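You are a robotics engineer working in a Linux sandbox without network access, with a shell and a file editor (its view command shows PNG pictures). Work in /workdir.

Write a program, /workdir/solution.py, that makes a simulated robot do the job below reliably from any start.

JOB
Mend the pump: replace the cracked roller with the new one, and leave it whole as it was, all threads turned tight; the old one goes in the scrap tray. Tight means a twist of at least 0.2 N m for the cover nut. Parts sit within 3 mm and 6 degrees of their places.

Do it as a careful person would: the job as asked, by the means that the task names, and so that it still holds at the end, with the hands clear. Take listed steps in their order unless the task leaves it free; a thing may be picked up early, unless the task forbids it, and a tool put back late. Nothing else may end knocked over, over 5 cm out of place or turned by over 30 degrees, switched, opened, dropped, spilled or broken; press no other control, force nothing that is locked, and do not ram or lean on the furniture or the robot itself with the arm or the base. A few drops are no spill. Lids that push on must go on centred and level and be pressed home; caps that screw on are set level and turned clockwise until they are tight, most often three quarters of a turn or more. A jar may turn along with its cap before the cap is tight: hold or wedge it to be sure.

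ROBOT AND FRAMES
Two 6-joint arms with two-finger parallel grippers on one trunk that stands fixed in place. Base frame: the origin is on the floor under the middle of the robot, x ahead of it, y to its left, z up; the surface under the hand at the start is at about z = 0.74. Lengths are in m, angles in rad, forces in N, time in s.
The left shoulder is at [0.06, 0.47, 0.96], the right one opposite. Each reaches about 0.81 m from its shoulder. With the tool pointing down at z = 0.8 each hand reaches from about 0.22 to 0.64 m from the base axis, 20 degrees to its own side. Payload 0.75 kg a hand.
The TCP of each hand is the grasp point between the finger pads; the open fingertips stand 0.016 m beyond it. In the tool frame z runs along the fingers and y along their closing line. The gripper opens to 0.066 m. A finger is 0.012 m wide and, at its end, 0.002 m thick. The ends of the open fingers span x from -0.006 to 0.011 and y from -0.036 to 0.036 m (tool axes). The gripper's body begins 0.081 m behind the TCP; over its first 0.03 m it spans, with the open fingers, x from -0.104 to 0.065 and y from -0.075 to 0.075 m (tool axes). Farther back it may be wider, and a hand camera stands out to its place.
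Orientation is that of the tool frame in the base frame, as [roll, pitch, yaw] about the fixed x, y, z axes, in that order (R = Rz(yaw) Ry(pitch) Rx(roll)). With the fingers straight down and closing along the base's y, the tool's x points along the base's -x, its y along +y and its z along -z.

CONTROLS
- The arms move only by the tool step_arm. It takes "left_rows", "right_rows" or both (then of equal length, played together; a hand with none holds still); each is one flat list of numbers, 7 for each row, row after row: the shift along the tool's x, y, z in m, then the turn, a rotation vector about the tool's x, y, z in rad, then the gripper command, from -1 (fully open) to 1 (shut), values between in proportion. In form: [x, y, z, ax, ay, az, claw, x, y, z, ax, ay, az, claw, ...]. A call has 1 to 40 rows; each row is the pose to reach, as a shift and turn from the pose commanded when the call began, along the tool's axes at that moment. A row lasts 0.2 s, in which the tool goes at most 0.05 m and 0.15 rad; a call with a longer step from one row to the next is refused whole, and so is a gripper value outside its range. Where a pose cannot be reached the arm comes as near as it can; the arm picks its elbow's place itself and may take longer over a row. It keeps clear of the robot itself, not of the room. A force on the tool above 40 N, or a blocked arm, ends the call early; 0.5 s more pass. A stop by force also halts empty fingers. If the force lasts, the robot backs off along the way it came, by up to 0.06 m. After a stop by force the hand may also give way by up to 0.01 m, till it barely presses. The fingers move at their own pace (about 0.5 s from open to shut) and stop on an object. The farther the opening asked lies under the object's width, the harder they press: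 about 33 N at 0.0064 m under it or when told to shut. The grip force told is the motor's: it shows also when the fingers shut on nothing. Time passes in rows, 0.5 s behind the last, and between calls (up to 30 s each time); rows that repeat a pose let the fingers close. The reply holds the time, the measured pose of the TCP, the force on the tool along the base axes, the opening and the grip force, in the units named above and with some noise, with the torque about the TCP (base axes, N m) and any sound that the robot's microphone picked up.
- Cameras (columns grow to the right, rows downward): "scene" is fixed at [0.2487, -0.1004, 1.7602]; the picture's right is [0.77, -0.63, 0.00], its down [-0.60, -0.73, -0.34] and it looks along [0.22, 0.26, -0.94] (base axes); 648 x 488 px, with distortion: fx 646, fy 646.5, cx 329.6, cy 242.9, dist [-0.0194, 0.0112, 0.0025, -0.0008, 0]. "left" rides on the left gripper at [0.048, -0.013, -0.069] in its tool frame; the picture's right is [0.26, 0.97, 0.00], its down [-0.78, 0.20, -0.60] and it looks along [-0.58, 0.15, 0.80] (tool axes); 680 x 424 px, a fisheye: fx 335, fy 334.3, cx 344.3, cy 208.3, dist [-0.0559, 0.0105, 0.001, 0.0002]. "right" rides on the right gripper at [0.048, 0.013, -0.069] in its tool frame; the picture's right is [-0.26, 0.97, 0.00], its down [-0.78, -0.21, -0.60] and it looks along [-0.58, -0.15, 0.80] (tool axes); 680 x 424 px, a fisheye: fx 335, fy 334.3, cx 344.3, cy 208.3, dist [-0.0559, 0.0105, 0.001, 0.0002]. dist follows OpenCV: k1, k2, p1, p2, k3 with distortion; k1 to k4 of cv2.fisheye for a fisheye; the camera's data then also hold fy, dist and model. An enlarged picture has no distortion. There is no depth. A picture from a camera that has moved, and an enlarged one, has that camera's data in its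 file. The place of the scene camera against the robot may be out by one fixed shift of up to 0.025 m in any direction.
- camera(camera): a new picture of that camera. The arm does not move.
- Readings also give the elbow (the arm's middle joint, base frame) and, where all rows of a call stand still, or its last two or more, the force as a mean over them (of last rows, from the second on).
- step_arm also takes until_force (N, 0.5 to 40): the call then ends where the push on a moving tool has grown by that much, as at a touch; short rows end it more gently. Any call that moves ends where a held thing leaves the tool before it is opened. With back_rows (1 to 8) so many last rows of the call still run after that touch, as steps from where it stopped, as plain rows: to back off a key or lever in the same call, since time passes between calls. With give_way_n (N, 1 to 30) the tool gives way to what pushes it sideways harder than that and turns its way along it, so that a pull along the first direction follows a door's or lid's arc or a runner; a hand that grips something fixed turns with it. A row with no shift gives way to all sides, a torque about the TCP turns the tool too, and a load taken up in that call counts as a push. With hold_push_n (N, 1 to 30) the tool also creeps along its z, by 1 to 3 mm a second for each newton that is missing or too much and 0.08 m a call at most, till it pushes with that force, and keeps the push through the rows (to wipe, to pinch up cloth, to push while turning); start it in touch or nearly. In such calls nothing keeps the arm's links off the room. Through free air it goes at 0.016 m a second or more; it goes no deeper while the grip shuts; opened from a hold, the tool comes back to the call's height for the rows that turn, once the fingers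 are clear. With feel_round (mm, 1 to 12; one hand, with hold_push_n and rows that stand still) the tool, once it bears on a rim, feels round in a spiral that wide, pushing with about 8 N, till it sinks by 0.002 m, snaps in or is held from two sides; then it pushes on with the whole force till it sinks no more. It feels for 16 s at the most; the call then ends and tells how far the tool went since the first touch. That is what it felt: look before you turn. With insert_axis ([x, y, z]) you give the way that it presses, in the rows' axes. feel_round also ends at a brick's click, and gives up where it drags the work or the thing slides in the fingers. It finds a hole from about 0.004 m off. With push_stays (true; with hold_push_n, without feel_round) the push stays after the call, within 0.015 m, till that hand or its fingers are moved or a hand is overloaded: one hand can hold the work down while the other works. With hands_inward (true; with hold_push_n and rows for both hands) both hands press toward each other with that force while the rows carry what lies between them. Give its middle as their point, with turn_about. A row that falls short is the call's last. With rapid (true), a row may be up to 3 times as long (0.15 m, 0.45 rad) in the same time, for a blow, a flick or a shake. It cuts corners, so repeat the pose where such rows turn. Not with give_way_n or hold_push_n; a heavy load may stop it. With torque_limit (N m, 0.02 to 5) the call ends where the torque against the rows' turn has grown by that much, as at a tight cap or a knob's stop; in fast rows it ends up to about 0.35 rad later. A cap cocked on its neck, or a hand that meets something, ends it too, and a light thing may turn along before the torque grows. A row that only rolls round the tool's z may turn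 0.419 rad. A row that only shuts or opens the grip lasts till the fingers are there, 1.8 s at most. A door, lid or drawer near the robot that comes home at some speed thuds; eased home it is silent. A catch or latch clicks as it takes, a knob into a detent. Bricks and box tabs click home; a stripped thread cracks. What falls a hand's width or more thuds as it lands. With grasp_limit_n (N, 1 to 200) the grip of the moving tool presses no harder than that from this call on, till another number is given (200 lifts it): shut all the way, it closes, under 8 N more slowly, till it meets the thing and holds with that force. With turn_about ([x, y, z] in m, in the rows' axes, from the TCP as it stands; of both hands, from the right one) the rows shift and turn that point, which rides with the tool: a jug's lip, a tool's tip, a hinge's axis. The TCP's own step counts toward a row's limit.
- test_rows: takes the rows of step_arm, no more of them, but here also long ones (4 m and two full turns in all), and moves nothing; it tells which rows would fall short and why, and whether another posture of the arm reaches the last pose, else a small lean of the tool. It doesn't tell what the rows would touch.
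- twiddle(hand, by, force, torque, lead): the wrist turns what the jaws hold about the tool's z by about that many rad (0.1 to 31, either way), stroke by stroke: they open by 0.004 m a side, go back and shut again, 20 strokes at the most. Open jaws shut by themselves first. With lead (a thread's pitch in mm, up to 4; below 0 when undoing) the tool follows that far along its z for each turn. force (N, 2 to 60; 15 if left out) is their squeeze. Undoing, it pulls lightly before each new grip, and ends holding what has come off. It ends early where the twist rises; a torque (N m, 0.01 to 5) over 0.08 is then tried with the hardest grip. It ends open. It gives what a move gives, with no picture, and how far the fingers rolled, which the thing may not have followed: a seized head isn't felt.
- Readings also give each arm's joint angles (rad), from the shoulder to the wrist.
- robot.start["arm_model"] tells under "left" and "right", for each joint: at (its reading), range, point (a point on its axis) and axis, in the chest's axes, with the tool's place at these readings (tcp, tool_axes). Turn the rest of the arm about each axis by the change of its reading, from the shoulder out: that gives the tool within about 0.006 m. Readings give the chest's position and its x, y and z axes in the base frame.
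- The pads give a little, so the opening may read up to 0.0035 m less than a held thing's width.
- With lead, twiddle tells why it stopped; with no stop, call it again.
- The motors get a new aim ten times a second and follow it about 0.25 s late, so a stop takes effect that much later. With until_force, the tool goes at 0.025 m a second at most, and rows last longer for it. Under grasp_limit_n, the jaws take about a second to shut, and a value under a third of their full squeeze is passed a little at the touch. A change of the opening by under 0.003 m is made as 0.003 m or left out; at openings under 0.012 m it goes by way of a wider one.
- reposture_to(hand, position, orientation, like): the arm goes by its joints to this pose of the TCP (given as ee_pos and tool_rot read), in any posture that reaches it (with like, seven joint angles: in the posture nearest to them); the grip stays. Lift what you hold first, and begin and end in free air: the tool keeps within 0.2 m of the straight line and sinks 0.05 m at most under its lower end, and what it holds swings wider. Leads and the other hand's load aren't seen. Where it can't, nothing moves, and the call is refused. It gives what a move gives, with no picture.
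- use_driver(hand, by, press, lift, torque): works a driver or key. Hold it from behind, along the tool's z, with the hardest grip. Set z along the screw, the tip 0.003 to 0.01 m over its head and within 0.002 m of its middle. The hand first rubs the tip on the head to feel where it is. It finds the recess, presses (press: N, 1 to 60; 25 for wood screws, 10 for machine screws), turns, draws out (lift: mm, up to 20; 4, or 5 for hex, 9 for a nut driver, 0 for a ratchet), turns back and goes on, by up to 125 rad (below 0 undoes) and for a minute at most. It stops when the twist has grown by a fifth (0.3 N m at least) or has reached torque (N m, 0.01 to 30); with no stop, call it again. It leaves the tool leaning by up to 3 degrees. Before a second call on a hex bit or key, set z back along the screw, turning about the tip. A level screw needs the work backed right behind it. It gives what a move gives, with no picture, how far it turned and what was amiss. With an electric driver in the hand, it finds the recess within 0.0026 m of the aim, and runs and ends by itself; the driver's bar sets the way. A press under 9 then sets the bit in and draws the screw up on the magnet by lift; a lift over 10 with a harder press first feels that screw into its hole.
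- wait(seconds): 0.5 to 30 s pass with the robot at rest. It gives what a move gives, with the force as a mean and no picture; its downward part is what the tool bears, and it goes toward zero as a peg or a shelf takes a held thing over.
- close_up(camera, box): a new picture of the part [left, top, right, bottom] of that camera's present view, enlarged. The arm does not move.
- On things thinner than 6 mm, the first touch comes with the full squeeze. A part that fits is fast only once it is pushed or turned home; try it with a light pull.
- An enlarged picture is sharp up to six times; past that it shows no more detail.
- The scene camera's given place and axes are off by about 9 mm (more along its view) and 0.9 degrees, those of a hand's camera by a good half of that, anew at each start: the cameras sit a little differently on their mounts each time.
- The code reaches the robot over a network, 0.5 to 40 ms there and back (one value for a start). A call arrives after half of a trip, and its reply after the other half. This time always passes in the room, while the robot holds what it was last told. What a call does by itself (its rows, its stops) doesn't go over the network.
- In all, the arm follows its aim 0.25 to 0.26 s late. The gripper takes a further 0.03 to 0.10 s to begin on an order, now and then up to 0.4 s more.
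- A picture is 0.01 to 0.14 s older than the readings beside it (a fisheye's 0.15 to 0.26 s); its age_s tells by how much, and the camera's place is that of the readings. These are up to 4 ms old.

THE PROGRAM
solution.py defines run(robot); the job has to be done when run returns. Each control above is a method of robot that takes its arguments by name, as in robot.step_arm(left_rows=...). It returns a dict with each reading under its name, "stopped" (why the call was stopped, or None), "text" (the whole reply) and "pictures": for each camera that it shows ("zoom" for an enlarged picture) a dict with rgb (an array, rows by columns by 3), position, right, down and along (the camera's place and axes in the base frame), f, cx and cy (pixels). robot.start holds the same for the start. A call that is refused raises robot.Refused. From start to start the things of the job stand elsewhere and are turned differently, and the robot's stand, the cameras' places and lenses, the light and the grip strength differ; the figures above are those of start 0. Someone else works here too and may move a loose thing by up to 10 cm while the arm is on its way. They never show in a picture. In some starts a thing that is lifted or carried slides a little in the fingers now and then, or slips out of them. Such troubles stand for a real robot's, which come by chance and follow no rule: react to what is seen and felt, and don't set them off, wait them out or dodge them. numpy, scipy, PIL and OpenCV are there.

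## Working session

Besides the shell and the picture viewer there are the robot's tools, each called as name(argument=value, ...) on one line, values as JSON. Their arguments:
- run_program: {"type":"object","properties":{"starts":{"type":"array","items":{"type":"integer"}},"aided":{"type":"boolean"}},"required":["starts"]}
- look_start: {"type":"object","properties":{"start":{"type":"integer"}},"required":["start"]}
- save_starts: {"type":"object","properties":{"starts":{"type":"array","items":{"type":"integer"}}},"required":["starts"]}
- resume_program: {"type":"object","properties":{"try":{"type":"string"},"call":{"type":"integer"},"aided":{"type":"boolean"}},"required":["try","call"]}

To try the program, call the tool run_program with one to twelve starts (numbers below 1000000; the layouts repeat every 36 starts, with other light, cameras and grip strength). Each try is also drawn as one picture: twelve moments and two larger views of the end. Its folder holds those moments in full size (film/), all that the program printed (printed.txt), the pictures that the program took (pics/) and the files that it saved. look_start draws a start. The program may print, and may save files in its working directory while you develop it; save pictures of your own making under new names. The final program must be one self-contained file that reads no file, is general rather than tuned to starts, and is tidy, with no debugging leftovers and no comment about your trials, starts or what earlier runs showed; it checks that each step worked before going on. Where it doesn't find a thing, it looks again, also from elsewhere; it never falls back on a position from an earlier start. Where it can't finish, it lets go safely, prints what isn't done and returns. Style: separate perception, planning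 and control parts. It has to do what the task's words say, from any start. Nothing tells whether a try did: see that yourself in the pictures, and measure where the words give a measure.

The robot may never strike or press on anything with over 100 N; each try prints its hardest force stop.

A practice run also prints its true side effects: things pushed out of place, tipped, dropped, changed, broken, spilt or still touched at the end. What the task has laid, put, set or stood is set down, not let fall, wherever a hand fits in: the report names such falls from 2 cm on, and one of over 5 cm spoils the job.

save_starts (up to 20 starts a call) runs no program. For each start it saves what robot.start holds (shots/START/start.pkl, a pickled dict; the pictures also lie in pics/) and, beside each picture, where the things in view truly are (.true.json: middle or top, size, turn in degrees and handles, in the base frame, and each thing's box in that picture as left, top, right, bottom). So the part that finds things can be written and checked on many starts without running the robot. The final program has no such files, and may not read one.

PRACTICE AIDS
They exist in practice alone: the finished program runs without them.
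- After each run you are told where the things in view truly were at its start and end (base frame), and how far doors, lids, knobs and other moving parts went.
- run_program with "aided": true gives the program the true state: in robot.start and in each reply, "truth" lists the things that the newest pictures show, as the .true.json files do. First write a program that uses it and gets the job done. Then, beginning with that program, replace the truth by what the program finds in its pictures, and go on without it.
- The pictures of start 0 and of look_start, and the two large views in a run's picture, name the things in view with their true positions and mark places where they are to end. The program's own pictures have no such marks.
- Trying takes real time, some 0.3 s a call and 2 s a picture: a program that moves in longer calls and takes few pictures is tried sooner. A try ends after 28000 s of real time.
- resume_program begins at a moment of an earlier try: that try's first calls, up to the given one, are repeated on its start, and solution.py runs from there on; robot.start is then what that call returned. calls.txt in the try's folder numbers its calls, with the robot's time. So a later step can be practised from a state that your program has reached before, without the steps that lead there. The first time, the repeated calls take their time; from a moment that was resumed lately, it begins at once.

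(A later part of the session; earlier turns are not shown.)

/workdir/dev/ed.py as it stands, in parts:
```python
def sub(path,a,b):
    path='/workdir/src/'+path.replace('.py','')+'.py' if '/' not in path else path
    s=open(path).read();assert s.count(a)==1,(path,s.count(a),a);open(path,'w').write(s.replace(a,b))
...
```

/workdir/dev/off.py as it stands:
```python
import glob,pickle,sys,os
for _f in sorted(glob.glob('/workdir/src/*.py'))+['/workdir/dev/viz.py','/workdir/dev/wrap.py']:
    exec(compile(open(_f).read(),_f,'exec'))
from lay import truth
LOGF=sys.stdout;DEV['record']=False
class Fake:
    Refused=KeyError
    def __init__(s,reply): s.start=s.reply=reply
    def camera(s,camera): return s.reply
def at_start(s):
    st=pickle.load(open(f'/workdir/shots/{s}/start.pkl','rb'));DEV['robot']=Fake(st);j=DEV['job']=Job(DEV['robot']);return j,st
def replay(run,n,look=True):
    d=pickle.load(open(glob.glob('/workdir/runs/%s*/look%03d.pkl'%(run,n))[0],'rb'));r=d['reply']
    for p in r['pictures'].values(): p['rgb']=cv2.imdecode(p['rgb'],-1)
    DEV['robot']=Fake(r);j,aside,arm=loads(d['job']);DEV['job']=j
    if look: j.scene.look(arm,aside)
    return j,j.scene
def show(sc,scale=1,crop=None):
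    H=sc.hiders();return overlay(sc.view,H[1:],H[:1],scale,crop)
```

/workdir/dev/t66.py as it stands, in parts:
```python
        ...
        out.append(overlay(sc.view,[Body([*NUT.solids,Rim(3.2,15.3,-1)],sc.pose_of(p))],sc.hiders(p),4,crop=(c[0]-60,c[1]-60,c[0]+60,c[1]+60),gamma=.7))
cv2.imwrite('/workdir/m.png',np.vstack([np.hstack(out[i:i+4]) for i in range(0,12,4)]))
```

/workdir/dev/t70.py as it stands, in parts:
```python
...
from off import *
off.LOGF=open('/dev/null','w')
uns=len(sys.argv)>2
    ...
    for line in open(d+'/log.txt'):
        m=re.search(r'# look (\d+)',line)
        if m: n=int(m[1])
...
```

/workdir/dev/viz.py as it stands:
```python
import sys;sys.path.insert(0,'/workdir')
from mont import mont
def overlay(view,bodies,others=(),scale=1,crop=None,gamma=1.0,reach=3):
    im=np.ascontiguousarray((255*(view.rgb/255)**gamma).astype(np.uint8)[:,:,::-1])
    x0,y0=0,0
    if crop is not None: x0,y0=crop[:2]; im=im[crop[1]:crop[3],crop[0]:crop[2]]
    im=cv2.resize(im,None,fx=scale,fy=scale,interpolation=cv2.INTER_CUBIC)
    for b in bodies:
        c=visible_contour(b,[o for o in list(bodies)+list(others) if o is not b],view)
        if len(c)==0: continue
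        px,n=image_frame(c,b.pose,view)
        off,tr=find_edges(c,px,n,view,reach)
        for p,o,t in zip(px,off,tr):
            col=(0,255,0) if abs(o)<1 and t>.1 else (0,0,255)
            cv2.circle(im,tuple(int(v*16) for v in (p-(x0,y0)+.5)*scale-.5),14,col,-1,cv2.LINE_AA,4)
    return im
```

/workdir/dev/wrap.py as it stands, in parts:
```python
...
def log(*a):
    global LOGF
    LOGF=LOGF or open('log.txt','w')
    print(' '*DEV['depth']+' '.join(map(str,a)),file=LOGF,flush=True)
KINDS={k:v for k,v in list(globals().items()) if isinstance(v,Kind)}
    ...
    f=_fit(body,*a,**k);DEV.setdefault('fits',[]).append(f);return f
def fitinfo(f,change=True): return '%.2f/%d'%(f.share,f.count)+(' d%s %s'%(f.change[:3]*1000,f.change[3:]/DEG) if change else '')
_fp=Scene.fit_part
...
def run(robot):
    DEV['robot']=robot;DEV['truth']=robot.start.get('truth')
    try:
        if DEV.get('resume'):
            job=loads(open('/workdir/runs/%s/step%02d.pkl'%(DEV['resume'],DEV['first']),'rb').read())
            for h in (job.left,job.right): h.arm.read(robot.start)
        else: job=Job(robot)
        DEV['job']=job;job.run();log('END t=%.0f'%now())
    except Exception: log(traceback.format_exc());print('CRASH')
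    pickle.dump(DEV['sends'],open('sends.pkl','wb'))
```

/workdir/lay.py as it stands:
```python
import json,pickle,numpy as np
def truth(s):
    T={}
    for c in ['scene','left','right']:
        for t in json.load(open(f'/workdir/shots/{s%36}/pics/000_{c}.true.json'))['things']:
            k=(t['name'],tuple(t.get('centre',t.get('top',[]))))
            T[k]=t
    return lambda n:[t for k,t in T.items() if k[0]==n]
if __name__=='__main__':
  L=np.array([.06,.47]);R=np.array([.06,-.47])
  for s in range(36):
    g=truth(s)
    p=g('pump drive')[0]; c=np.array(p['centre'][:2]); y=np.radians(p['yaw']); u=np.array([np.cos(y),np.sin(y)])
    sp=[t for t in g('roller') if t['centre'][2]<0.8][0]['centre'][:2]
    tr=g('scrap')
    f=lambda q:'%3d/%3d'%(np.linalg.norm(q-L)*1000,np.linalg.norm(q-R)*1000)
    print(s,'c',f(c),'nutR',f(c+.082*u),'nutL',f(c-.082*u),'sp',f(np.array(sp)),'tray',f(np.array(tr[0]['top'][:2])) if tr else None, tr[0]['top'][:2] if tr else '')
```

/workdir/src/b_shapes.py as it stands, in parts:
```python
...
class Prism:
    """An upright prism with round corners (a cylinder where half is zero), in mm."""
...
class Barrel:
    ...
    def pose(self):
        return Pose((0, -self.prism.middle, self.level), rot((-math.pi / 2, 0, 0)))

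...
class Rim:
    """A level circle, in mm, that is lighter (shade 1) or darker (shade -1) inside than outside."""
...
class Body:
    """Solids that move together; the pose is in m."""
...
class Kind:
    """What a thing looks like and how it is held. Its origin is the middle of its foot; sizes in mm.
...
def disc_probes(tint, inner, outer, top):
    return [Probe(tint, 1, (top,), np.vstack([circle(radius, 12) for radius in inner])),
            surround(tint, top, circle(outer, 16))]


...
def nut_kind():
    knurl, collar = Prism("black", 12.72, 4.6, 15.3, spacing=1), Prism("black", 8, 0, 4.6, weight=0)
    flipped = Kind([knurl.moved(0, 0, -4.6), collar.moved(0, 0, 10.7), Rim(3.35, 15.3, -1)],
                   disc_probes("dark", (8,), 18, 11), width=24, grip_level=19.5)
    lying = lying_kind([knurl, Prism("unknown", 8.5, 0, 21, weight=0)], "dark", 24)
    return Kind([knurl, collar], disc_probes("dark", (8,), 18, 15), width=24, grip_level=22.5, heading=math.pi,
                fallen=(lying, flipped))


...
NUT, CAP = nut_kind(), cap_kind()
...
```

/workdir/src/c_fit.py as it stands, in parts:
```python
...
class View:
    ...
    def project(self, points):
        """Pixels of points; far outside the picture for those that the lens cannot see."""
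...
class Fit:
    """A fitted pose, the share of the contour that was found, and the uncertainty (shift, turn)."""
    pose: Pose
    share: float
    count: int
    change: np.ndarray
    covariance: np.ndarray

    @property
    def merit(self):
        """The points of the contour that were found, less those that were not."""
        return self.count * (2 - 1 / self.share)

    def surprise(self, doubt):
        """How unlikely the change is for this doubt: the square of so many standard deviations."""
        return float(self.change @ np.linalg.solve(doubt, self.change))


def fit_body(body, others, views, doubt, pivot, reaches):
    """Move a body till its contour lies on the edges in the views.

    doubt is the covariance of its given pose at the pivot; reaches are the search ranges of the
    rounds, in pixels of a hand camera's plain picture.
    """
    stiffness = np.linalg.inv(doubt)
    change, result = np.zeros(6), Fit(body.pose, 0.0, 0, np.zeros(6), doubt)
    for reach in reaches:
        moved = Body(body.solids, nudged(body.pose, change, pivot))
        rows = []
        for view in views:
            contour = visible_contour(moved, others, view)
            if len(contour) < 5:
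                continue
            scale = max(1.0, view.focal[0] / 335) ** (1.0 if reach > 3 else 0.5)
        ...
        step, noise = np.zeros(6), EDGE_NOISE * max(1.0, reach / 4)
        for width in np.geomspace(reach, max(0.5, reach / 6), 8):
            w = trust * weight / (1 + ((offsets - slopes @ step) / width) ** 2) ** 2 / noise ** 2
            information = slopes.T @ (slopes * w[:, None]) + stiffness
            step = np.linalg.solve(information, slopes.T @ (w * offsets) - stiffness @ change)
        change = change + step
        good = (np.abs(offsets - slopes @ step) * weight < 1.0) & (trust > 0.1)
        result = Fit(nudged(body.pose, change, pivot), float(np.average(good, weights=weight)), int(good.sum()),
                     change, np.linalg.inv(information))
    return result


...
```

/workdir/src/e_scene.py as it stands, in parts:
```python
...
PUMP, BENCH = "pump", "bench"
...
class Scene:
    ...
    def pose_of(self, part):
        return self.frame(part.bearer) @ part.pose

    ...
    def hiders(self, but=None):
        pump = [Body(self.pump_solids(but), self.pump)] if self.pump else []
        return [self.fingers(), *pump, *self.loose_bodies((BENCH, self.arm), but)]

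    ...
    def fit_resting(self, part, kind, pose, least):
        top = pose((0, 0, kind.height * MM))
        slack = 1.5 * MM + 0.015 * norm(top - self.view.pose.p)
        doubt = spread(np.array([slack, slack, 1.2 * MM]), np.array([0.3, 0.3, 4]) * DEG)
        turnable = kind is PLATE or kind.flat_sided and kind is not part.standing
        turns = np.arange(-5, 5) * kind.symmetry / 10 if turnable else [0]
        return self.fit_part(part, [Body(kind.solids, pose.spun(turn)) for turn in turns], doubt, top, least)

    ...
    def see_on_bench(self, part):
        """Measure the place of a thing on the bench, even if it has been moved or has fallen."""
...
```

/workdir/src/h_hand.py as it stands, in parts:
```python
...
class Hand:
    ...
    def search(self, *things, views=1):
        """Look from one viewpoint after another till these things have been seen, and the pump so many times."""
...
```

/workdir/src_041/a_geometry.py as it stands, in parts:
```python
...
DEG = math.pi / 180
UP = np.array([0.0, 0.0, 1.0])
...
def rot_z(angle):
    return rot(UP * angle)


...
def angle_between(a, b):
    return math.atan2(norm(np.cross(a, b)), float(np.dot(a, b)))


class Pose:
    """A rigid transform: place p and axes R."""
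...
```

resume_program(try="037_start114", call=248, aided=true)

```text
start 114: the program ran to its end; ended at 858 s after 191 calls; force stops 1, the hardest at 40 N; side effects: none; picture: runs/042_start114/film.png
truly, at the start (base frame, m): pump drive middle [0.351, 0.122, 0.821], turned -95.0 degrees; roller middle [0.398, 0.359, 0.765], turned 37.0 degrees; roller middle [0.361, 0.099, 0.847], turned -95.0 degrees; roller middle [0.365, 0.142, 0.847], turned -95.0 degrees; roller plate middle [0.351, 0.122, 0.872], turned -95.0 degrees; pump cover middle [0.351, 0.122, 0.884], turned -95.0 degrees; shaft cap middle [0.351, 0.122, 0.891], turned -95.0 degrees; cover nut middle [0.358, 0.203, 0.858], turned -95.0 degrees; cover nut middle [0.343, 0.04, 0.858], turned -95.0 degrees; cracked roller middle [0.326, 0.124, 0.847], turned -95.0 degrees; scrap top [0.446, -0.071, 0.754], turned -96.0 degrees; sample label middle [0.436, -0.235, 0.815], turned -90.0 degrees; blue kit board middle [0.373, 0.168, 0.745], turned -96.0 degrees; scrap tray middle [0.446, -0.071, 0.763], turned -96.0 degrees; label feeder middle [0.471, -0.235, 0.777], turned -90.0 degrees; brown mailer left inner wall middle [0.315, -0.331, 0.741], turned to 0.0 degrees (shut 90.0, open 0.0)
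truly, at the end (base frame, m): pump drive middle [0.349, 0.121, 0.821], turned -96.0 degrees; roller middle [0.398, 0.358, 0.765], turned 37.0 degrees; roller middle [0.359, 0.098, 0.847], turned -96.0 degrees; roller middle [0.363, 0.142, 0.847], turned -96.0 degrees; roller plate middle [0.471, 0.299, 0.76], turned -118.0 degrees; pump cover middle [0.345, 0.289, 0.789], turned -28.0 degrees; shaft cap middle [0.457, 0.378, 0.762], turned 18.0 degrees; cover nut middle [0.515, 0.353, 0.758], turned 35.0 degrees; cover nut middle [0.491, 0.165, 0.758], turned 176.0 degrees; cracked roller middle [0.444, -0.061, 0.769], turned -85.0 degrees; scrap top [0.447, -0.072, 0.754], turned -96.0 degrees; blue kit board middle [0.373, 0.168, 0.745], turned -96.0 degrees; sample label middle [0.436, -0.235, 0.815], turned -90.0 degrees; brown mailer left inner wall middle [0.315, -0.331, 0.741], turned to 0.0 degrees (shut 90.0, open 0.0); brown mailer left wall top middle [0.315, -0.365, 0.741], turned to 0.0 degrees (shut 90.0, open 0.0); brown mailer left outer wall middle [0.315, -0.4, 0.741], turned to 0.0 degrees (shut 90.0, open 0.0)
truly, parts that move: brown mailer left inner wall turns from 90 (shut) to 0 (open) degrees: 0 at the start, 0 to 0 on the way, 0 at the end; brown mailer left wall top turns from 90 (shut) to 0 (open) degrees: 0 at the start, 0 to 0 on the way, 0 at the end; brown mailer left outer wall turns from 90 (shut) to 0 (open) degrees: 0 at the start, 0 to 0 on the way, 0 at the end
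```

```bash
cd /workdir && grep -v "v off\|~ settle" runs/042_start114/log.txt | cut -c1-170 | head -230
```

```text
> take_from_bench shaft cap t=533
 ['stopped', 'text', 'taken', 'truth', 'pictures']
 # look 1 True 1 0.96/113 d[-0.1 -0.2  0.2] [-0. -0. -0.]
  . fit shaft cap CAP 0.95/91 d[-0.6  0.   0.2] [ 0. -0. -0.]
 = see_on_bench shaft cap -> True TRUE [-118.  111.    0.] y-135 t0 | est [-118.9  112.6    0. ] y-135 t0.1
 # look 2 True 1 0.99/66 d[-0.2 -0.   0.1] [0. 0. 0.]
  . fit shaft cap CAP 0.97/93 d[0.2 0.1 0. ] [ 0. -0. -0.]
 = see_on_bench shaft cap -> True TRUE [-118.  111.    0.] y-135 t0 | est [-119.  113.   -0.] y-135 t0.0
 = hold shaft cap -> None TRUE [-119.  111.    1.] y-135 t0 | est [-119.4  112.4   -0. ] y-135 t0.0
> tip_over shaft cap(flipped) t=560
 = turning_place shaft cap(flipped) -> [444.4 368.2 769. ] cpu 4.0 TRUE [-118.  110.   24.] y-135 t0 | est [-119.1  112.8   23.5] y-135 t0.1
 > set_down shaft cap(flipped) [444.4 368.2 769. ] t=560
 > take_from_bench shaft cap(flipped) . t=580
  # look 3 False 2 0.00/0 d[0. 0. 0.] [0. 0. 0.]
   . fit shaft cap CAP.flipped 0.92/100 d[-0.7 -1.1 -0.5] [0.1 0.  0. ]
  = see_on_bench shaft cap(flipped) -> True TRUE [-259.   70.    0.] y-67 t0 | est [-258.6   71.    -0.5] y-67 t0.1
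  # look 4 False 2 0.00/0 d[0. 0. 0.] [0. 0. 0.]
   . fit shaft cap CAP.flipped 0.77/87 d[ 0.   0.3 -0.5] [0. 0. 0.]
  = see_on_bench shaft cap(flipped) -> True TRUE [-259.   70.    0.] y-67 t0 | est [-258.9   70.9   -0.5] y-67 t0.0
  = hold shaft cap(flipped) -> None TRUE [-258.   70.    0.] y-67 t0 | est [-259.    71.2   -0.5] y-67 t0.0
 > park shaft cap(lying)? t=600
  = parking shaft cap(lying)? None -> [480.  369.  749.4] TRUE [-258.   71.   24.] y-67 t1 | est [-271.1   64.7   27.7] y-59 t76.0
  > set_down shaft cap(lying)? [473.7 363.8 776.1] t=600
  # look 5 False 2 0.00/0 d[0. 0. 0.] [0. 0. 0.]
   . fit shaft cap CAP 0.67/64 d[-2.5 -2.5  6. ] [-0.  -0.2  0. ]
   . fit shaft cap CAP.lying 1.00/96 d[-1.7 -1.8  0.8] [-0.   0.  16.5]
   . fit shaft cap CAP.flipped 0.62/69 d[-2.3 -2.3  5.8] [-0.  -0.2 -0. ]
  = see_on_bench shaft cap(lying)? -> True TRUE [-260.  105.    4.] y45 t90 | est [-260.8  107.4    0.8] y43 t0.0
STATE shaft cap(lying)? TRUE [-260.  105.    4.] y45 t90 | est [-260.8  107.4    0.8] y43 t0.0
# look 6 False 2 1.00/40 d[ 0.9 -0.1  0. ] [-0.  -0.  -0.3]
 . fit shaft cap CAP 0.48/46 d[1.7 0.6 0.1] [ 0. -0. -0.]
 . fit shaft cap CAP.lying 1.00/96 d[ 0.9 -0.5 -0.8] [ 0.1 -0.1  1.7]
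 . fit shaft cap CAP.flipped 0.46/51 d[1.5 0.7 1.3] [ 0. -0.  0.]
= see_on_bench shaft cap(lying)? -> True TRUE [-260.  105.    4.] y45 t90 | est [-260.4  108.3   -0.8] y45 t0.1
STATE shaft cap(lying)? TRUE [-260.  105.    4.] y45 t90 | est [-260.4  108.3   -0.8] y45 t0.1
> take_from_bench shaft cap(lying)? t=624
 # look 7 False 3 0.11/15 d[-7.4  3.6 -0. ] [ 0.  0. -1.]
  . fit shaft cap CAP 0.42/40 d[-0.6  0.6  0.1] [-0. -0. -0.]
  . fit shaft cap CAP.lying 1.00/96 d[-1.2  0.3  1. ] [-0.   0.1 16.8]
  . fit shaft cap CAP.flipped 0.39/44 d[-0.7  0.6  0.3] [-0.1 -0.1  0. ]
 = see_on_bench shaft cap(lying)? -> True TRUE [-260.  105.    4.] y45 t90 | est [-260.5  107.1    0.9] y43 t0.1
 # look 8 False 2 0.00/0 d[0. 0. 0.] [0. 0. 0.]
  . fit shaft cap CAP 0.54/52 d[2.5 2.3 0. ] [-0. -0. -0.]
  . fit shaft cap CAP.lying 1.00/96 d[-0.3  0.2  0.9] [-0.1  0.1  0.9]
  . fit shaft cap CAP.flipped 0.48/53 d[ 2.6  2.5 -0.2] [-0.2 -0.1  0. ]
 = see_on_bench shaft cap(lying)? -> True TRUE [-260.  105.    4.] y45 t90 | est [-260.7  106.7    0.9] y44 t0.1
 = hold shaft cap(lying) -> None TRUE [-260.  104.    4.] y45 t90 | est [-260.4  107.     0.9] y44 t0.1
> tip_over shaft cap(lying) t=641
 = turning_place shaft cap(lying) -> [344.7 387.1 770.5] cpu 4.7 TRUE [-259.  104.   28.] y45 t90 | est [-260.1  106.8   24.9] y44 t0.2
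 > set_down shaft cap(lying) [344.7 387.1 770.5] t=641
 > take_from_bench shaft cap(lying) . t=661
  # look 9 False 2 0.00/0 d[0. 0. 0.] [0. 0. 0.]
   . fit shaft cap CAP.lying 0.76/73 d[-1.7 -0.3 -0.7] [ 0.   0.  15.3]
  = see_on_bench shaft cap(lying) -> True TRUE [-265.  -29.    4.] y0 t90 | est [-265.6  -28.6   -0.7] y-3 t0.0
  # look 10 False 2 0.00/0 d[0. 0. 0.] [0. 0. 0.]
   . fit shaft cap CAP.lying 0.73/70 d[-0.2  0.3 -0.9] [ -0.    0.1 -14.1]
  = see_on_bench shaft cap(lying) -> True TRUE [-265.  -29.    4.] y0 t90 | est [-265.8  -28.9   -1. ] y0 t0.1
  = hold shaft cap(lying) -> None TRUE [-265.  -29.    4.] y0 t90 | est [-265.6  -28.9   -1. ] y0 t0.1
 > park shaft cap? t=678
  = parking shaft cap? None -> [507.  234.  749.4] TRUE [-264.  -29.   28.] y0 t90 | est [-265.2  -38.4   32.6] y0 t76.0
  > set_down shaft cap? [501.7 240.5 772.5] t=678
  # look 11 False 2 1.00/50 d[ 1.7 -0.2  0.1] [-0.  -0.1  0. ]
   . fit shaft cap CAP 1.00/96 d[-0.9  2.1  1.4] [ 0. -0. -0.]
   . fit shaft cap CAP.lying 0.66/63 d[-0.1  1.1 -4.1] [ 0.   0.  -1.9]
   . fit shaft cap CAP.flipped 0.97/112 d[-0.9  2.1  1.4] [ 0.  0. -0.]
  = see_on_bench shaft cap(flipped)? -> True TRUE [-133.  145.    0.] y-32 t180 | est [-132.7  147.4    1.3] y-44 t0.0
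STATE shaft cap(flipped)? TRUE [-133.  145.    0.] y-32 t180 | est [-132.7  147.4    1.3] y-44 t0.0
# look 12 False 2 1.00/51 d[ 0.5  0.2 -0. ] [-0.  -0.   0.1]
 . fit shaft cap CAP 0.95/91 d[-0.7 -0.4 -0. ] [-0. -0.  0.]
 . fit shaft cap CAP.lying 0.48/46 d[ 0.3 -0.8  0.1] [0. 0. 0.]
 . fit shaft cap CAP.flipped 0.94/114 d[-0.8 -0.4  0.1] [-0. -0. -0.]
= see_on_bench shaft cap(flipped)? -> True TRUE [-133.  145.    0.] y-32 t180 | est [-132.2  146.7    0.1] y-44 t0.0
STATE shaft cap(flipped)? TRUE [-133.  145.    0.] y-32 t180 | est [-132.2  146.7    0.1] y-44 t0.0
> take_from_bench shaft cap(flipped)? t=702
 # look 13 False 2 0.00/0 d[0. 0. 0.] [0. 0. 0.]
  . fit shaft cap CAP 0.95/91 d[-0.7  0.7  1.2] [-0.  0.  0.]
  . fit shaft cap CAP.lying 0.48/46 d[ 1.8  0.2 -5.2] [0.  0.  0.1]
  . fit shaft cap CAP.flipped 0.90/104 d[-0.7  0.7  1.2] [-0.  0.  0.]
 = see_on_bench shaft cap(flipped)? -> True TRUE [-133.  145.    0.] y-32 t180 | est [-132.9  146.     1.1] y-44 t0.0
 # look 14 False 2 0.00/0 d[0. 0. 0.] [0. 0. 0.]
  . fit shaft cap CAP 0.89/85 d[0.  0.  1.2] [ 0.  0. -0.]
  . fit shaft cap CAP.lying 0.46/44 d[-1.5 -0.7  0.7] [-0.   0.  -4.7]
  . fit shaft cap CAP.flipped 0.84/95 d[0.  0.  1.2] [ 0.  0. -0.]
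 = see_on_bench shaft cap(flipped)? -> True TRUE [-133.  145.    0.] y-32 t180 | est [-132.9  146.     1.1] y-44 t0.0
 = hold shaft cap(flipped) -> None TRUE [-134.  145.    0.] y-33 t180 | est [-133.2  146.     1.1] y-44 t0.0
> tip_over shaft cap(flipped) t=716
 = turning_place shaft cap(flipped) -> [344.6 396.1 767.9] cpu 5.9 TRUE [-135.  143.   20.] y-32 t179 | est [-134.   144.7   20.8] y-44 t0.6
 > set_down shaft cap(flipped) [344.6 396.1 767.9] t=716
 > take_from_bench shaft cap(flipped) . t=738
  # look 15 False 2 0.00/0 d[0. 0. 0.] [0. 0. 0.]
   . fit shaft cap CAP.flipped 0.88/104 d[-0.6 -0.6  1.1] [ 0.  0. -0.]
  = see_on_bench shaft cap(flipped) -> True TRUE [-274.  -30.    0.] y-33 t180 | est [-275.2  -29.3    1.1] y-45 t0.0
  # look 16 False 2 0.00/0 d[0. 0. 0.] [0. 0. 0.]
   . fit shaft cap CAP.flipped 0.85/103 d[-0.   0.1  1.3] [0. 0. 0.]
  = see_on_bench shaft cap(flipped) -> True TRUE [-274.  -30.    0.] y-33 t180 | est [-275.3  -29.4    1.3] y-45 t0.0
  = hold shaft cap(flipped) -> None TRUE [-274.  -30.    0.] y-33 t180 | est [-275.1  -29.4    1.3] y-45 t0.0
 > park shaft cap(lying)? t=754
  = parking shaft cap(lying)? None -> [336.  387.  749.4] TRUE [-274.  -29.   25.] y-33 t180 | est [-275.6  -41.8   31. ] y-4 t76.0
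  > set_down shaft cap(lying)? [329.1 387.7 776.6] t=754
   ! t=766.6 None None True w 22.7 F [ 0.7 -0.2  3.2]
MISHAP Mishap('out of reach')
> get_clear t=767
 > search t=768
  # look 17 True 1 0.92/282 d[-0.  -1.  -0.2] [ 0.   0.  -0.1]
 > park shaft cap(lying)? t=774
  = parking shaft cap(lying)? None -> [453.  378.  749.6] TRUE [-45. -85. 269.] y-18 t143 | est [-45.  -95.7 267.4] y5 t38.9
  > set_down shaft cap(lying)? [455.  371.3 776.8] t=774
  # look 18 False 4 0.20/17 d[ -4.1 -11.9  -0.3] [ 0.   0.  11.7]
   . fit shaft cap CAP 0.60/58 d[ 2.1 -3.8  5.9] [ 0.  -0.1 -0. ]
   . fit shaft cap CAP.lying 1.00/96 d[ 1.6 -2.6  0.5] [ 0.   0.  17.9]
   . fit shaft cap CAP.flipped 0.56/63 d[ 2.1 -3.8  6. ] [ 0.  -0.1 -0. ]
  = see_on_bench shaft cap(lying)? -> True TRUE [-267.   81.    4.] y114 t90 | est [-267.5   81.3    0.6] y112 t0.0
> take_from_bench left cover nut t=791
 # look 19 True 1 0.98/95 d[-0.2  0.9 -0.2] [0.1 0.  0. ]
  . fit left cover nut NUT 0.97/93 d[-1.   0.7 -0.6] [-0. -0.  0.]
 = see_on_bench left cover nut -> True TRUE [145. -79.   0.] y176 t0 | est [145.3 -79.   -0.3] y0 t0.1
 # look 20 False 2 1.00/41 d[ 0.2  0.2 -0.1] [-0.  -0.   0.1]
  . fit left cover nut NUT 0.86/83 d[-0.1  0.3  0.1] [-0. -0. -0.]
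 = see_on_bench left cover nut -> True TRUE [145. -79.   0.] y176 t0 | est [145.1 -79.2   0.4] y0 t0.1
 = hold left cover nut -> None TRUE [146. -79.   1.] y176 t0 | est [145.2 -79.7   0.4] y0 t0.1
> tip_over left cover nut(flipped) t=814
 = turning_place left cover nut(flipped) -> [515.6 350.6 772.4] cpu 9.1 
 > set_down left cover nut(flipped) [515.6 350.6 772.4] t=814
 > take_from_bench left cover nut(flipped) . t=840
  # look 21 False 2 0.00/0 d[0. 0. 0.] [0. 0. 0.]
   . fit left cover nut NUT.flipped 0.93/109 d[-0.5 -0.5  3.2] [-0.  0. -0.]
  = see_on_bench left cover nut(flipped) -> True 
  ! t=849.5 stopped in row 2 (left hand): the force on the tool passed its limit at 40 N (the readings are from after the stop); the commanded pose is now the measured on
MISHAP Mishap('stopped in row 2 (left hand): the force on the tool passed its limit at 40 N (the readings are from after the stop); the commanded pose is now the measured
> get_clear t=850
 > search t=851
  # look 22 True 1 0.99/437 d[ 0.2 -0.7 -0.4] [-0.   0.  -0.1]
```

```bash
cd /workdir && tail -22 runs/042_start114/log.txt | cut -c1-200; grep -n "out of reach" runs/042_start114/calls.txt | cut -c1-600; tail -12 runs/042_start114/calls.txt | cut -c1-500; ls runs/042_start114/film
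```

```text
  . fit left cover nut NUT 0.97/93 d[-1.   0.7 -0.6] [-0. -0.  0.]
 = see_on_bench left cover nut -> True TRUE [145. -79.   0.] y176 t0 | est [145.3 -79.   -0.3] y0 t0.1
 # look 20 False 2 1.00/41 d[ 0.2  0.2 -0.1] [-0.  -0.   0.1]
  . fit left cover nut NUT 0.86/83 d[-0.1  0.3  0.1] [-0. -0. -0.]
 = see_on_bench left cover nut -> True TRUE [145. -79.   0.] y176 t0 | est [145.1 -79.2   0.4] y0 t0.1
 = hold left cover nut -> None TRUE [146. -79.   1.] y176 t0 | est [145.2 -79.7   0.4] y0 t0.1
> tip_over left cover nut(flipped) t=814
 = turning_place left cover nut(flipped) -> [515.6 350.6 772.4] cpu 9.1 
 > set_down left cover nut(flipped) [515.6 350.6 772.4] t=814
  v off [-0.7  0.8  1.4] z 24.2 F [ 0.7 -0.4  0.3] w 24.1
  v off [-0.9  0.5  2.5] z 23.3 F [-3.9  0.8  2.6] w 24.1
  v off [-0.7  0.6  4.4] z 23.2 F [-6.6  1.2  8.2] w 24.1
 > take_from_bench left cover nut(flipped) . t=840
  # look 21 False 2 0.00/0 d[0. 0. 0.] [0. 0. 0.]
   . fit left cover nut NUT.flipped 0.93/109 d[-0.5 -0.5  3.2] [-0.  0. -0.]
  = see_on_bench left cover nut(flipped) -> True 
  ! t=849.5 stopped in row 2 (left hand): the force on the tool passed its limit at 40 N (the readings are from after the stop); the commanded pose is now the measured one None False w 36.1 F [-1.1  0
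  ~ settle 3s [ 7.9 -2.  16.9] [-0.2 -0.6 -2.1]
MISHAP Mishap('stopped in row 2 (left hand): the force on the tool passed its limit at 40 N (the readings are from after the stop); the commanded pose is now the measured one')
> get_clear t=850
 > search t=851
  # look 22 True 1 0.99/437 d[ 0.2 -0.7 -0.4] [-0.   0.  -0.1]
428 839.7 s step_arm
429 840.5 s step_arm
430 842.3 s step_arm
431 844.0 s step_arm
432 846.7 s step_arm
433 846.8 s camera
434 848.4 s step_arm
435 849.5 s step_arm
436 850.9 s step_arm
437 852.6 s step_arm
438 857.7 s step_arm
439 857.7 s camera
00_531s.png
01_560s.png
02_589s.png
03_621s.png
04_654s.png
05_688s.png
06_688s.png
07_726s.png
08_766s.png
09_806s.png
10_850s.png
11_858s.png
```

```bash
cd /workdir/dev && cat > t71.py <<'E'
import off,re
from off import *
off.LOGF=open('/dev/null','w')
out=[]
for n,i in [(1,'cap'),(2,'cap'),(3,'cap'),(11,'cap'),(12,'cap'),(13,'cap'),(19,'n'),(20,'n'),(21,'n')]:
    j,sc=replay('042',n);p=sc.cap if i=='cap' else sc.nuts[0];sc.see_on_bench(p)
    c=sc.view.project(sc.pose_of(p)((0,0,.01))).astype(int)
    im=sc.view.rgb[c[1]-50:c[1]+50,c[0]-50:c[0]+50,::-1]
    out.append(cv2.resize((255*(im/255)**.6).astype(np.uint8),(400,400),interpolation=cv2.INTER_CUBIC))
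cv2.imwrite('/workdir/m.png',np.vstack([np.hstack(out[i:i+3]) for i in range(0,9,3)]))
E
python3 t71.py
```

```text
(no output)
```

View /workdir/m.png

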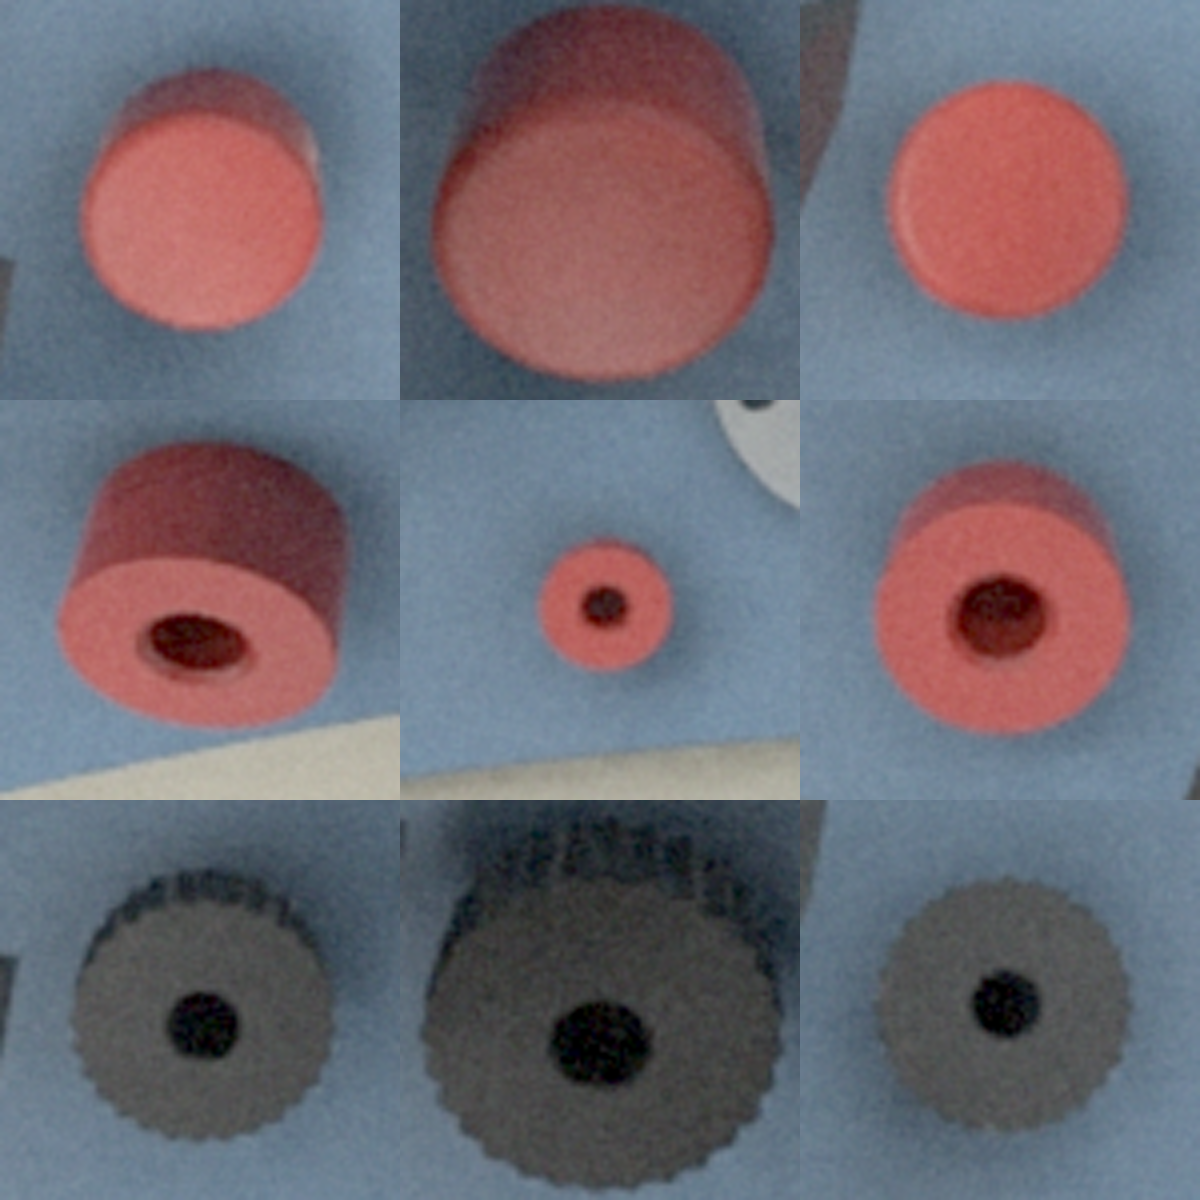

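```bash
cd /workdir/dev && cat ed.py && python3 - <<'E'
from ed import *
sub('c_fit','''    """A fitted pose, the share of the contour that was found, and the uncertainty (shift, turn)."""
    pose: Pose
    share: float
    count: int
    change: np.ndarray
    covariance: np.ndarray

    @property
    def merit(self):
        """The points of the contour that were found, less those that were not."""
        return self.count * (2 - 1 / self.share)
''','''    """A fitted pose with its uncertainty (shift, turn), and the share and count of contour points found.

    merit is the number of points that show plainly, less that of the others.
    """
    pose: Pose
    share: float
    count: int
    merit: float
    change: np.ndarray
    covariance: np.ndarray
''')
sub('c_fit','Fit(body.pose, 0.0, 0, np.zeros(6), doubt)','Fit(body.pose, 0.0, 0, 0.0, np.zeros(6), doubt)')
sub('c_fit','''                     change, np.linalg.inv(information))''','''                     float(np.sum(2 * good * trust - 1)), change, np.linalg.inv(information))''')
sub('b_shapes','''Kind([knurl, collar], disc_probes("dark", (8,), 18, 15), width=24, grip_level=22.5, heading=math.pi,
                fallen=(lying, flipped))''','''Kind([knurl, collar, Rim(3.35, 15.3, -1)], disc_probes("dark", (8,), 18, 15), width=24, grip_level=22.5,
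                heading=math.pi, fallen=(lying, flipped))''')
E
sed -i "s|return '%.2f/%d'%(f.share,f.count)+|return '%.2f/%d m%d'%(f.share,f.count,f.merit)+|" wrap.py
cat > t72.py <<'E'
# margins between attitudes on recorded looks; argv: run glob
import off,sys,re
from off import *
off.LOGF=open('/dev/null','w')
for d in sorted(glob.glob('/workdir/runs/'+sys.argv[1])):
    run=os.path.basename(d);n=0;out=[]
    for line in open(d+'/log.txt'):
        m=re.search(r'# look (\d+)',line)
        if m: n=int(m[1])
        m=re.search(r'= see_on_bench (.*?) -> True(?:.*TRUE.*? t(\d+))?',line)
        if m:
            name=m[1].split('(')[0].rstrip('?')
            if not('nut' in name or 'cap' in name): continue
            j,sc=replay(run,n)
            p=[p for p in sc.parts if p.name==name][0]
            if p.bearer!=BENCH: continue
            w=p.pose;ms=[]
            for k in p.attitudes:
                f=sc.fit_resting(p,k,Pose([*w.p[:2],sc.level+p.ground],rot_z(w.yaw)),.6);ms.append(int(f.merit) if f else None)
            out.append('%d%s t%s a%d %s'%(n,name[-3:],m[2],angle_between(sc.view.pose.p-w.p,UP)/DEG,ms))
    print(run,'; '.join(out),flush=True)
E
(timeout 570 python3 t72.py '041_start1[45]*' > /tmp/a.txt 2>&1 &) ; timeout 570 python3 t72.py '042*' > /tmp/b.txt 2>&1;timeout 570 python3 t72.py '041_start16*' >> /tmp/b.txt 2>&1; sleep 25; cat /tmp/a.txt /tmp/b.txt
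```

```text
def sub(path,a,b):
    path='/workdir/src/'+path.replace('.py','')+'.py' if '/' not in path else path
    s=open(path).read();assert s.count(a)==1,(path,s.count(a),a);open(path,'w').write(s.replace(a,b))
def between(path,a,b,new):
    path='/workdir/src/'+path.replace('.py','')+'.py' if '/' not in path else path
    s=open(path).read();i=s.index(a);j=s.index(b,i) if b else len(s);open(path,'w').write(s[:i]+new+s[j:])
041_start147 14nut t0 a17 [104, None, 64]; 25nut t0 a18 [116, 10, 90]; 31cap t0 a18 [88, None, 64]; 50cap t0 a17 [94, None, 70]; 51cap t0 a25 [72, None, 46]; 60nut t0 a16 [116, None, 92]; 61nut t0 a24 [94, None, 67]; 69nut t0 a17 [96, None, 48]; 70nut t0 a24 [108, 12, 68]
041_start148 13nut t0 a23 [116, 18, 78]; 23nut t0 a22 [116, None, 74]; 29cap t0 a23 [86, None, 66]; 48cap t0 a23 [80, None, 58]; 49cap t0 a31 [81, None, 57]; 58nut t0 a22 [116, 16, 76]; 59nut t0 a30 [114, None, 80]; 67nut t0 a22 [116, 12, 72]; 68nut t0 a30 [116, 19, 84]
041_start151 14nut t0 a23 [114, 11, 75]; 24nut t0 a23 [104, 21, 62]; 30cap t0 a24 [96, None, 72]; 50cap t0 a22 [96, None, 72]; 51cap t0 a32 [69, None, 46]; 60nut t0 a22 [104, 18, 66]; 61nut t0 a31 [95, None, 39]; 69nut t0 a23 [116, None, 70]; 70nut t0 a31 [50, None, 0]
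041_start153 13nut t0 a18 [116, None, 82]; 23nut t0 a18 [116, None, 80]; 29cap t0 a18 [90, None, 64]; 48cap t0 a18 [96, None, 72]; 49cap t0 a26 [96, None, 72]; 58nut t0 a18 [116, None, 74]; 59nut t0 a25 [108, None, 79]; 68nut t0 a18 [116, None, 84]; 69nut t0 a26 [108, None, 81]
041_start154 14nut t0 a23 [116, 19, 74]; 24nut t0 a22 [112, 12, 79]; 30cap t0 a23 [96, None, 73]; 50cap t0 a22 [96, None, 72]; 51cap t0 a32 [90, None, 69]; 60nut t0 a22 [113, 12, 68]; 61nut t0 a32 [85, -9, 45]; 69nut t0 a22 [110, None, 64]; 70nut t0 a31 [115, 11, 76]
041_start156 16nut t0 a21 [116, None, 74]; 26nut t0 a19 [116, None, 69]; 32cap t0 a19 [92, None, 64]; 69cap t0 a20 [86, None, 64]; 70cap t0 a19 [90, None, 66]; 71cap t0 a28 [96, None, 72]; 81nut t0 a19 [116, None, 78]; 82nut t0 a19 [116, None, 91]; 83nut t0 a28 [100, None, 75]; 92nut t0 a19 [116, None, 88]; 93nut t0 a28 [102, 10, 73]
041_start157 13nut t0 a20 [116, None, 70]; 23nut t0 a20 [116, None, 82]; 29cap t0 a21 [86, None, 60]; 49cap t0 a20 [86, None, 56]; 50cap t0 a28 [96, None, 72]; 59nut t0 a20 [116, 10, 88]; 60nut t0 a28 [112, None, 80]; 68nut t0 a20 [115, None, 81]; 69nut t0 a28 [104, None, 68]
042_start114 1cap t0 a20 [86, None, 62]; 2cap t0 a28 [89, None, 68]; 3cap t0 a6 [96, None, 74]; 4cap t0 a9 [62, None, 41]; 5cap t90 a45 [None, 96, None]; 6cap t90 a11 [None, 96, None]; 7cap t90 a20 [None, 96, None]; 8cap t90 a28 [None, 96, None]; 9cap t90 a7 [None, 50, None]; 10cap t90 a9 [None, 39, None]; 11cap t180 a47 [96, None, 103]; 12cap t180 a11 [86, None, 108]; 13cap t180 a21 [86, None, 88]; 14cap t180 a29 [74, None, 69]; 15cap t180 a7 [76, None, 88]; 16cap t180 a9 [66, None, 86]; 18cap t90 a45 [None, 96, None]; 19nut t0 a19 [112, 12, 83]; 20nut t0 a25 [92, None, 40]; 21nut tNone a6 [113, 12, 101]
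041_start160 15nut t0 a20 [116, None, 69]; 26nut t0 a21 [112, None, 70]; 32cap t0 a20 [84, None, 62]; 52cap t0 a19 [88, None, 62]; 53cap t0 a29 [82, None, 60]; 63nut t0 a19 [116, None, 71]; 64nut t0 a28 [102, None, 74]; 72nut t0 a18 [114, None, 85]; 73nut t0 a28 [104, 5, 79]
041_start161 14nut t0 a22 [102, None, 61]; 25nut t0 a22 [114, 13, 80]; 31cap t0 a23 [96, None, 75]
041_start164 15nut t0 a18 [116, None, 76]; 25nut t0 a19 [116, None, 64]; 31cap t0 a19 [84, None, 60]; 50cap t0 a19 [86, None, 62]; 51cap t0 a27 [76, None, 56]; 61nut t0 a18 [116, 7, 78]; 62nut t0 a26 [106, None, 77]; 70nut t0 a19 [95, 17, 60]; 71nut t0 a26 [107, 17, 80]
041_start165 24nut t0 a20 [116, 22, 90]; 30cap t0 a22 [96, None, 73]; 52cap t0 a21 [96, None, 68]; 53cap t0 a30 [73, None, 51]; 62nut t0 a19 [116, 13, 93]; 63nut t0 a28 [112, None, 80]; 71nut t0 a20 [113, 13, 52]; 72nut t0 a29 [110, None, 79]
```

```bash
cd /workdir/dev && cat > t73.py <<'E'
import off,re
from off import *
off.LOGF=open('/dev/null','w')
out=[]
for n in (11,12,13,14,15,16):
    j,sc=replay('042',n);p=sc.cap;w=p.pose;row=[]
    for fil in (1.5,0.5):
      for r in (3.8,4.1,4.4,4.7):
        k=Kind([Prism("red", 11.9, 0, 16.2, fillet=fil, spacing=1),Rim(r,16.2,-1)],[]);KINDS['x']=k
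        f=sc.fit_resting(p,k,Pose([*w.p[:2],sc.level+p.ground],rot_z(w.yaw)),.6);row.append(int(f.merit-int(6*r)))
    print(n,row)
    k=CAP.fallen[1];f=sc.fit_resting(p,k,Pose([*w.p[:2],sc.level+p.ground],rot_z(w.yaw)),.6)
    c=sc.view.project(f.pose((0,0,.01))).astype(int)
    out.append(overlay(sc.view,[Body(k.solids,f.pose)],sc.hiders(p),4,crop=(c[0]-55,c[1]-55,c[0]+55,c[1]+55),gamma=.7))
cv2.imwrite('/workdir/m.png',np.vstack([np.hstack(out[i:i+3]) for i in range(0,6,3)]))
E
python3 t73.py
```

```text
11 [80, 76, 77, 91, 80, 79, 75, 91]
12 [84, 82, 84, 84, 70, 68, 62, 72]
13 [68, 68, 74, 75, 74, 74, 88, 83]
14 [52, 44, 53, 57, 68, 62, 59, 83]
15 [66, 62, 74, 78, 64, 60, 72, 74]
16 [53, 60, 58, 56, 59, 62, 62, 61]
```

View /workdir/m.png

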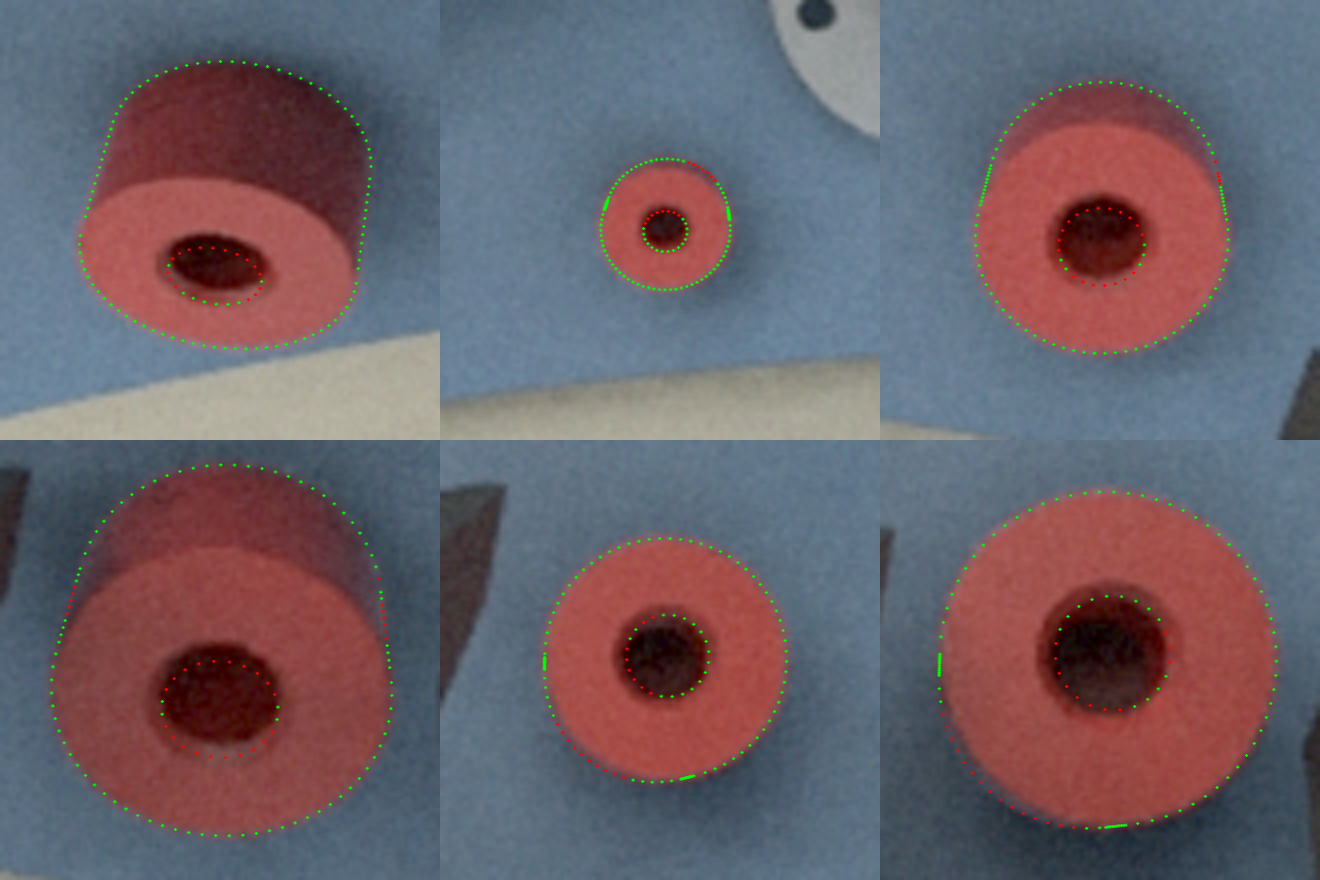

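```bash
cd /workdir/dev && cat > t73.py <<'E'
import off,re
from off import *
off.LOGF=open('/dev/null','w')
for n in (11,12,13,14,15,16,1,2,3,4):
    j,sc=replay('042',n);p=sc.cap;w=p.pose;row=[]
    f0=sc.fit_resting(p,CAP,Pose([*w.p[:2],sc.level+p.ground],rot_z(w.yaw)),.6)
    for fil in (1.5,.9):
     for lev in (15.2,14.4,13.8):
      for r in (4.1,4.4):
        k=Kind([Prism("red", 11.9, 0, 16.2, fillet=fil, spacing=1),Rim(r,lev,-1)],[]);KINDS['x']=k
        f=sc.fit_resting(p,k,Pose([*w.p[:2],sc.level+p.ground],rot_z(w.yaw)),.6);row.append(int(f.merit-f0.merit) if f else None)
    print(n,row)
E
python3 t73.py
```

```text
11 [14, 16, 0, 0, 0, 0, 17, 19, 4, 4, 4, 4]
12 [20, 24, 0, 0, 0, 0, 18, 20, -4, -4, -4, -4]
13 [22, 28, 0, 0, 0, 0, 28, 32, 6, 6, 6, 6]
14 [16, 18, 0, 0, 0, 0, 28, 33, 9, 9, 9, 9]
15 [8, 24, 0, 0, 0, 0, 10, 28, 2, 2, 2, 2]
16 [20, 22, 0, 0, 0, 0, 20, 24, 0, 0, 0, 0]
1 [-24, -27, 0, 0, 0, 0, -16, -17, 8, 8, 8, 8]
2 [-21, -23, 0, 0, 0, 0, -11, -13, 9, 9, 9, 9]
3 [-21, -22, 0, 0, 0, 0, -17, -19, 4, 4, 4, 4]
4 [-22, -21, 0, 0, 0, 0, -18, -19, 2, 2, 2, 2]
```

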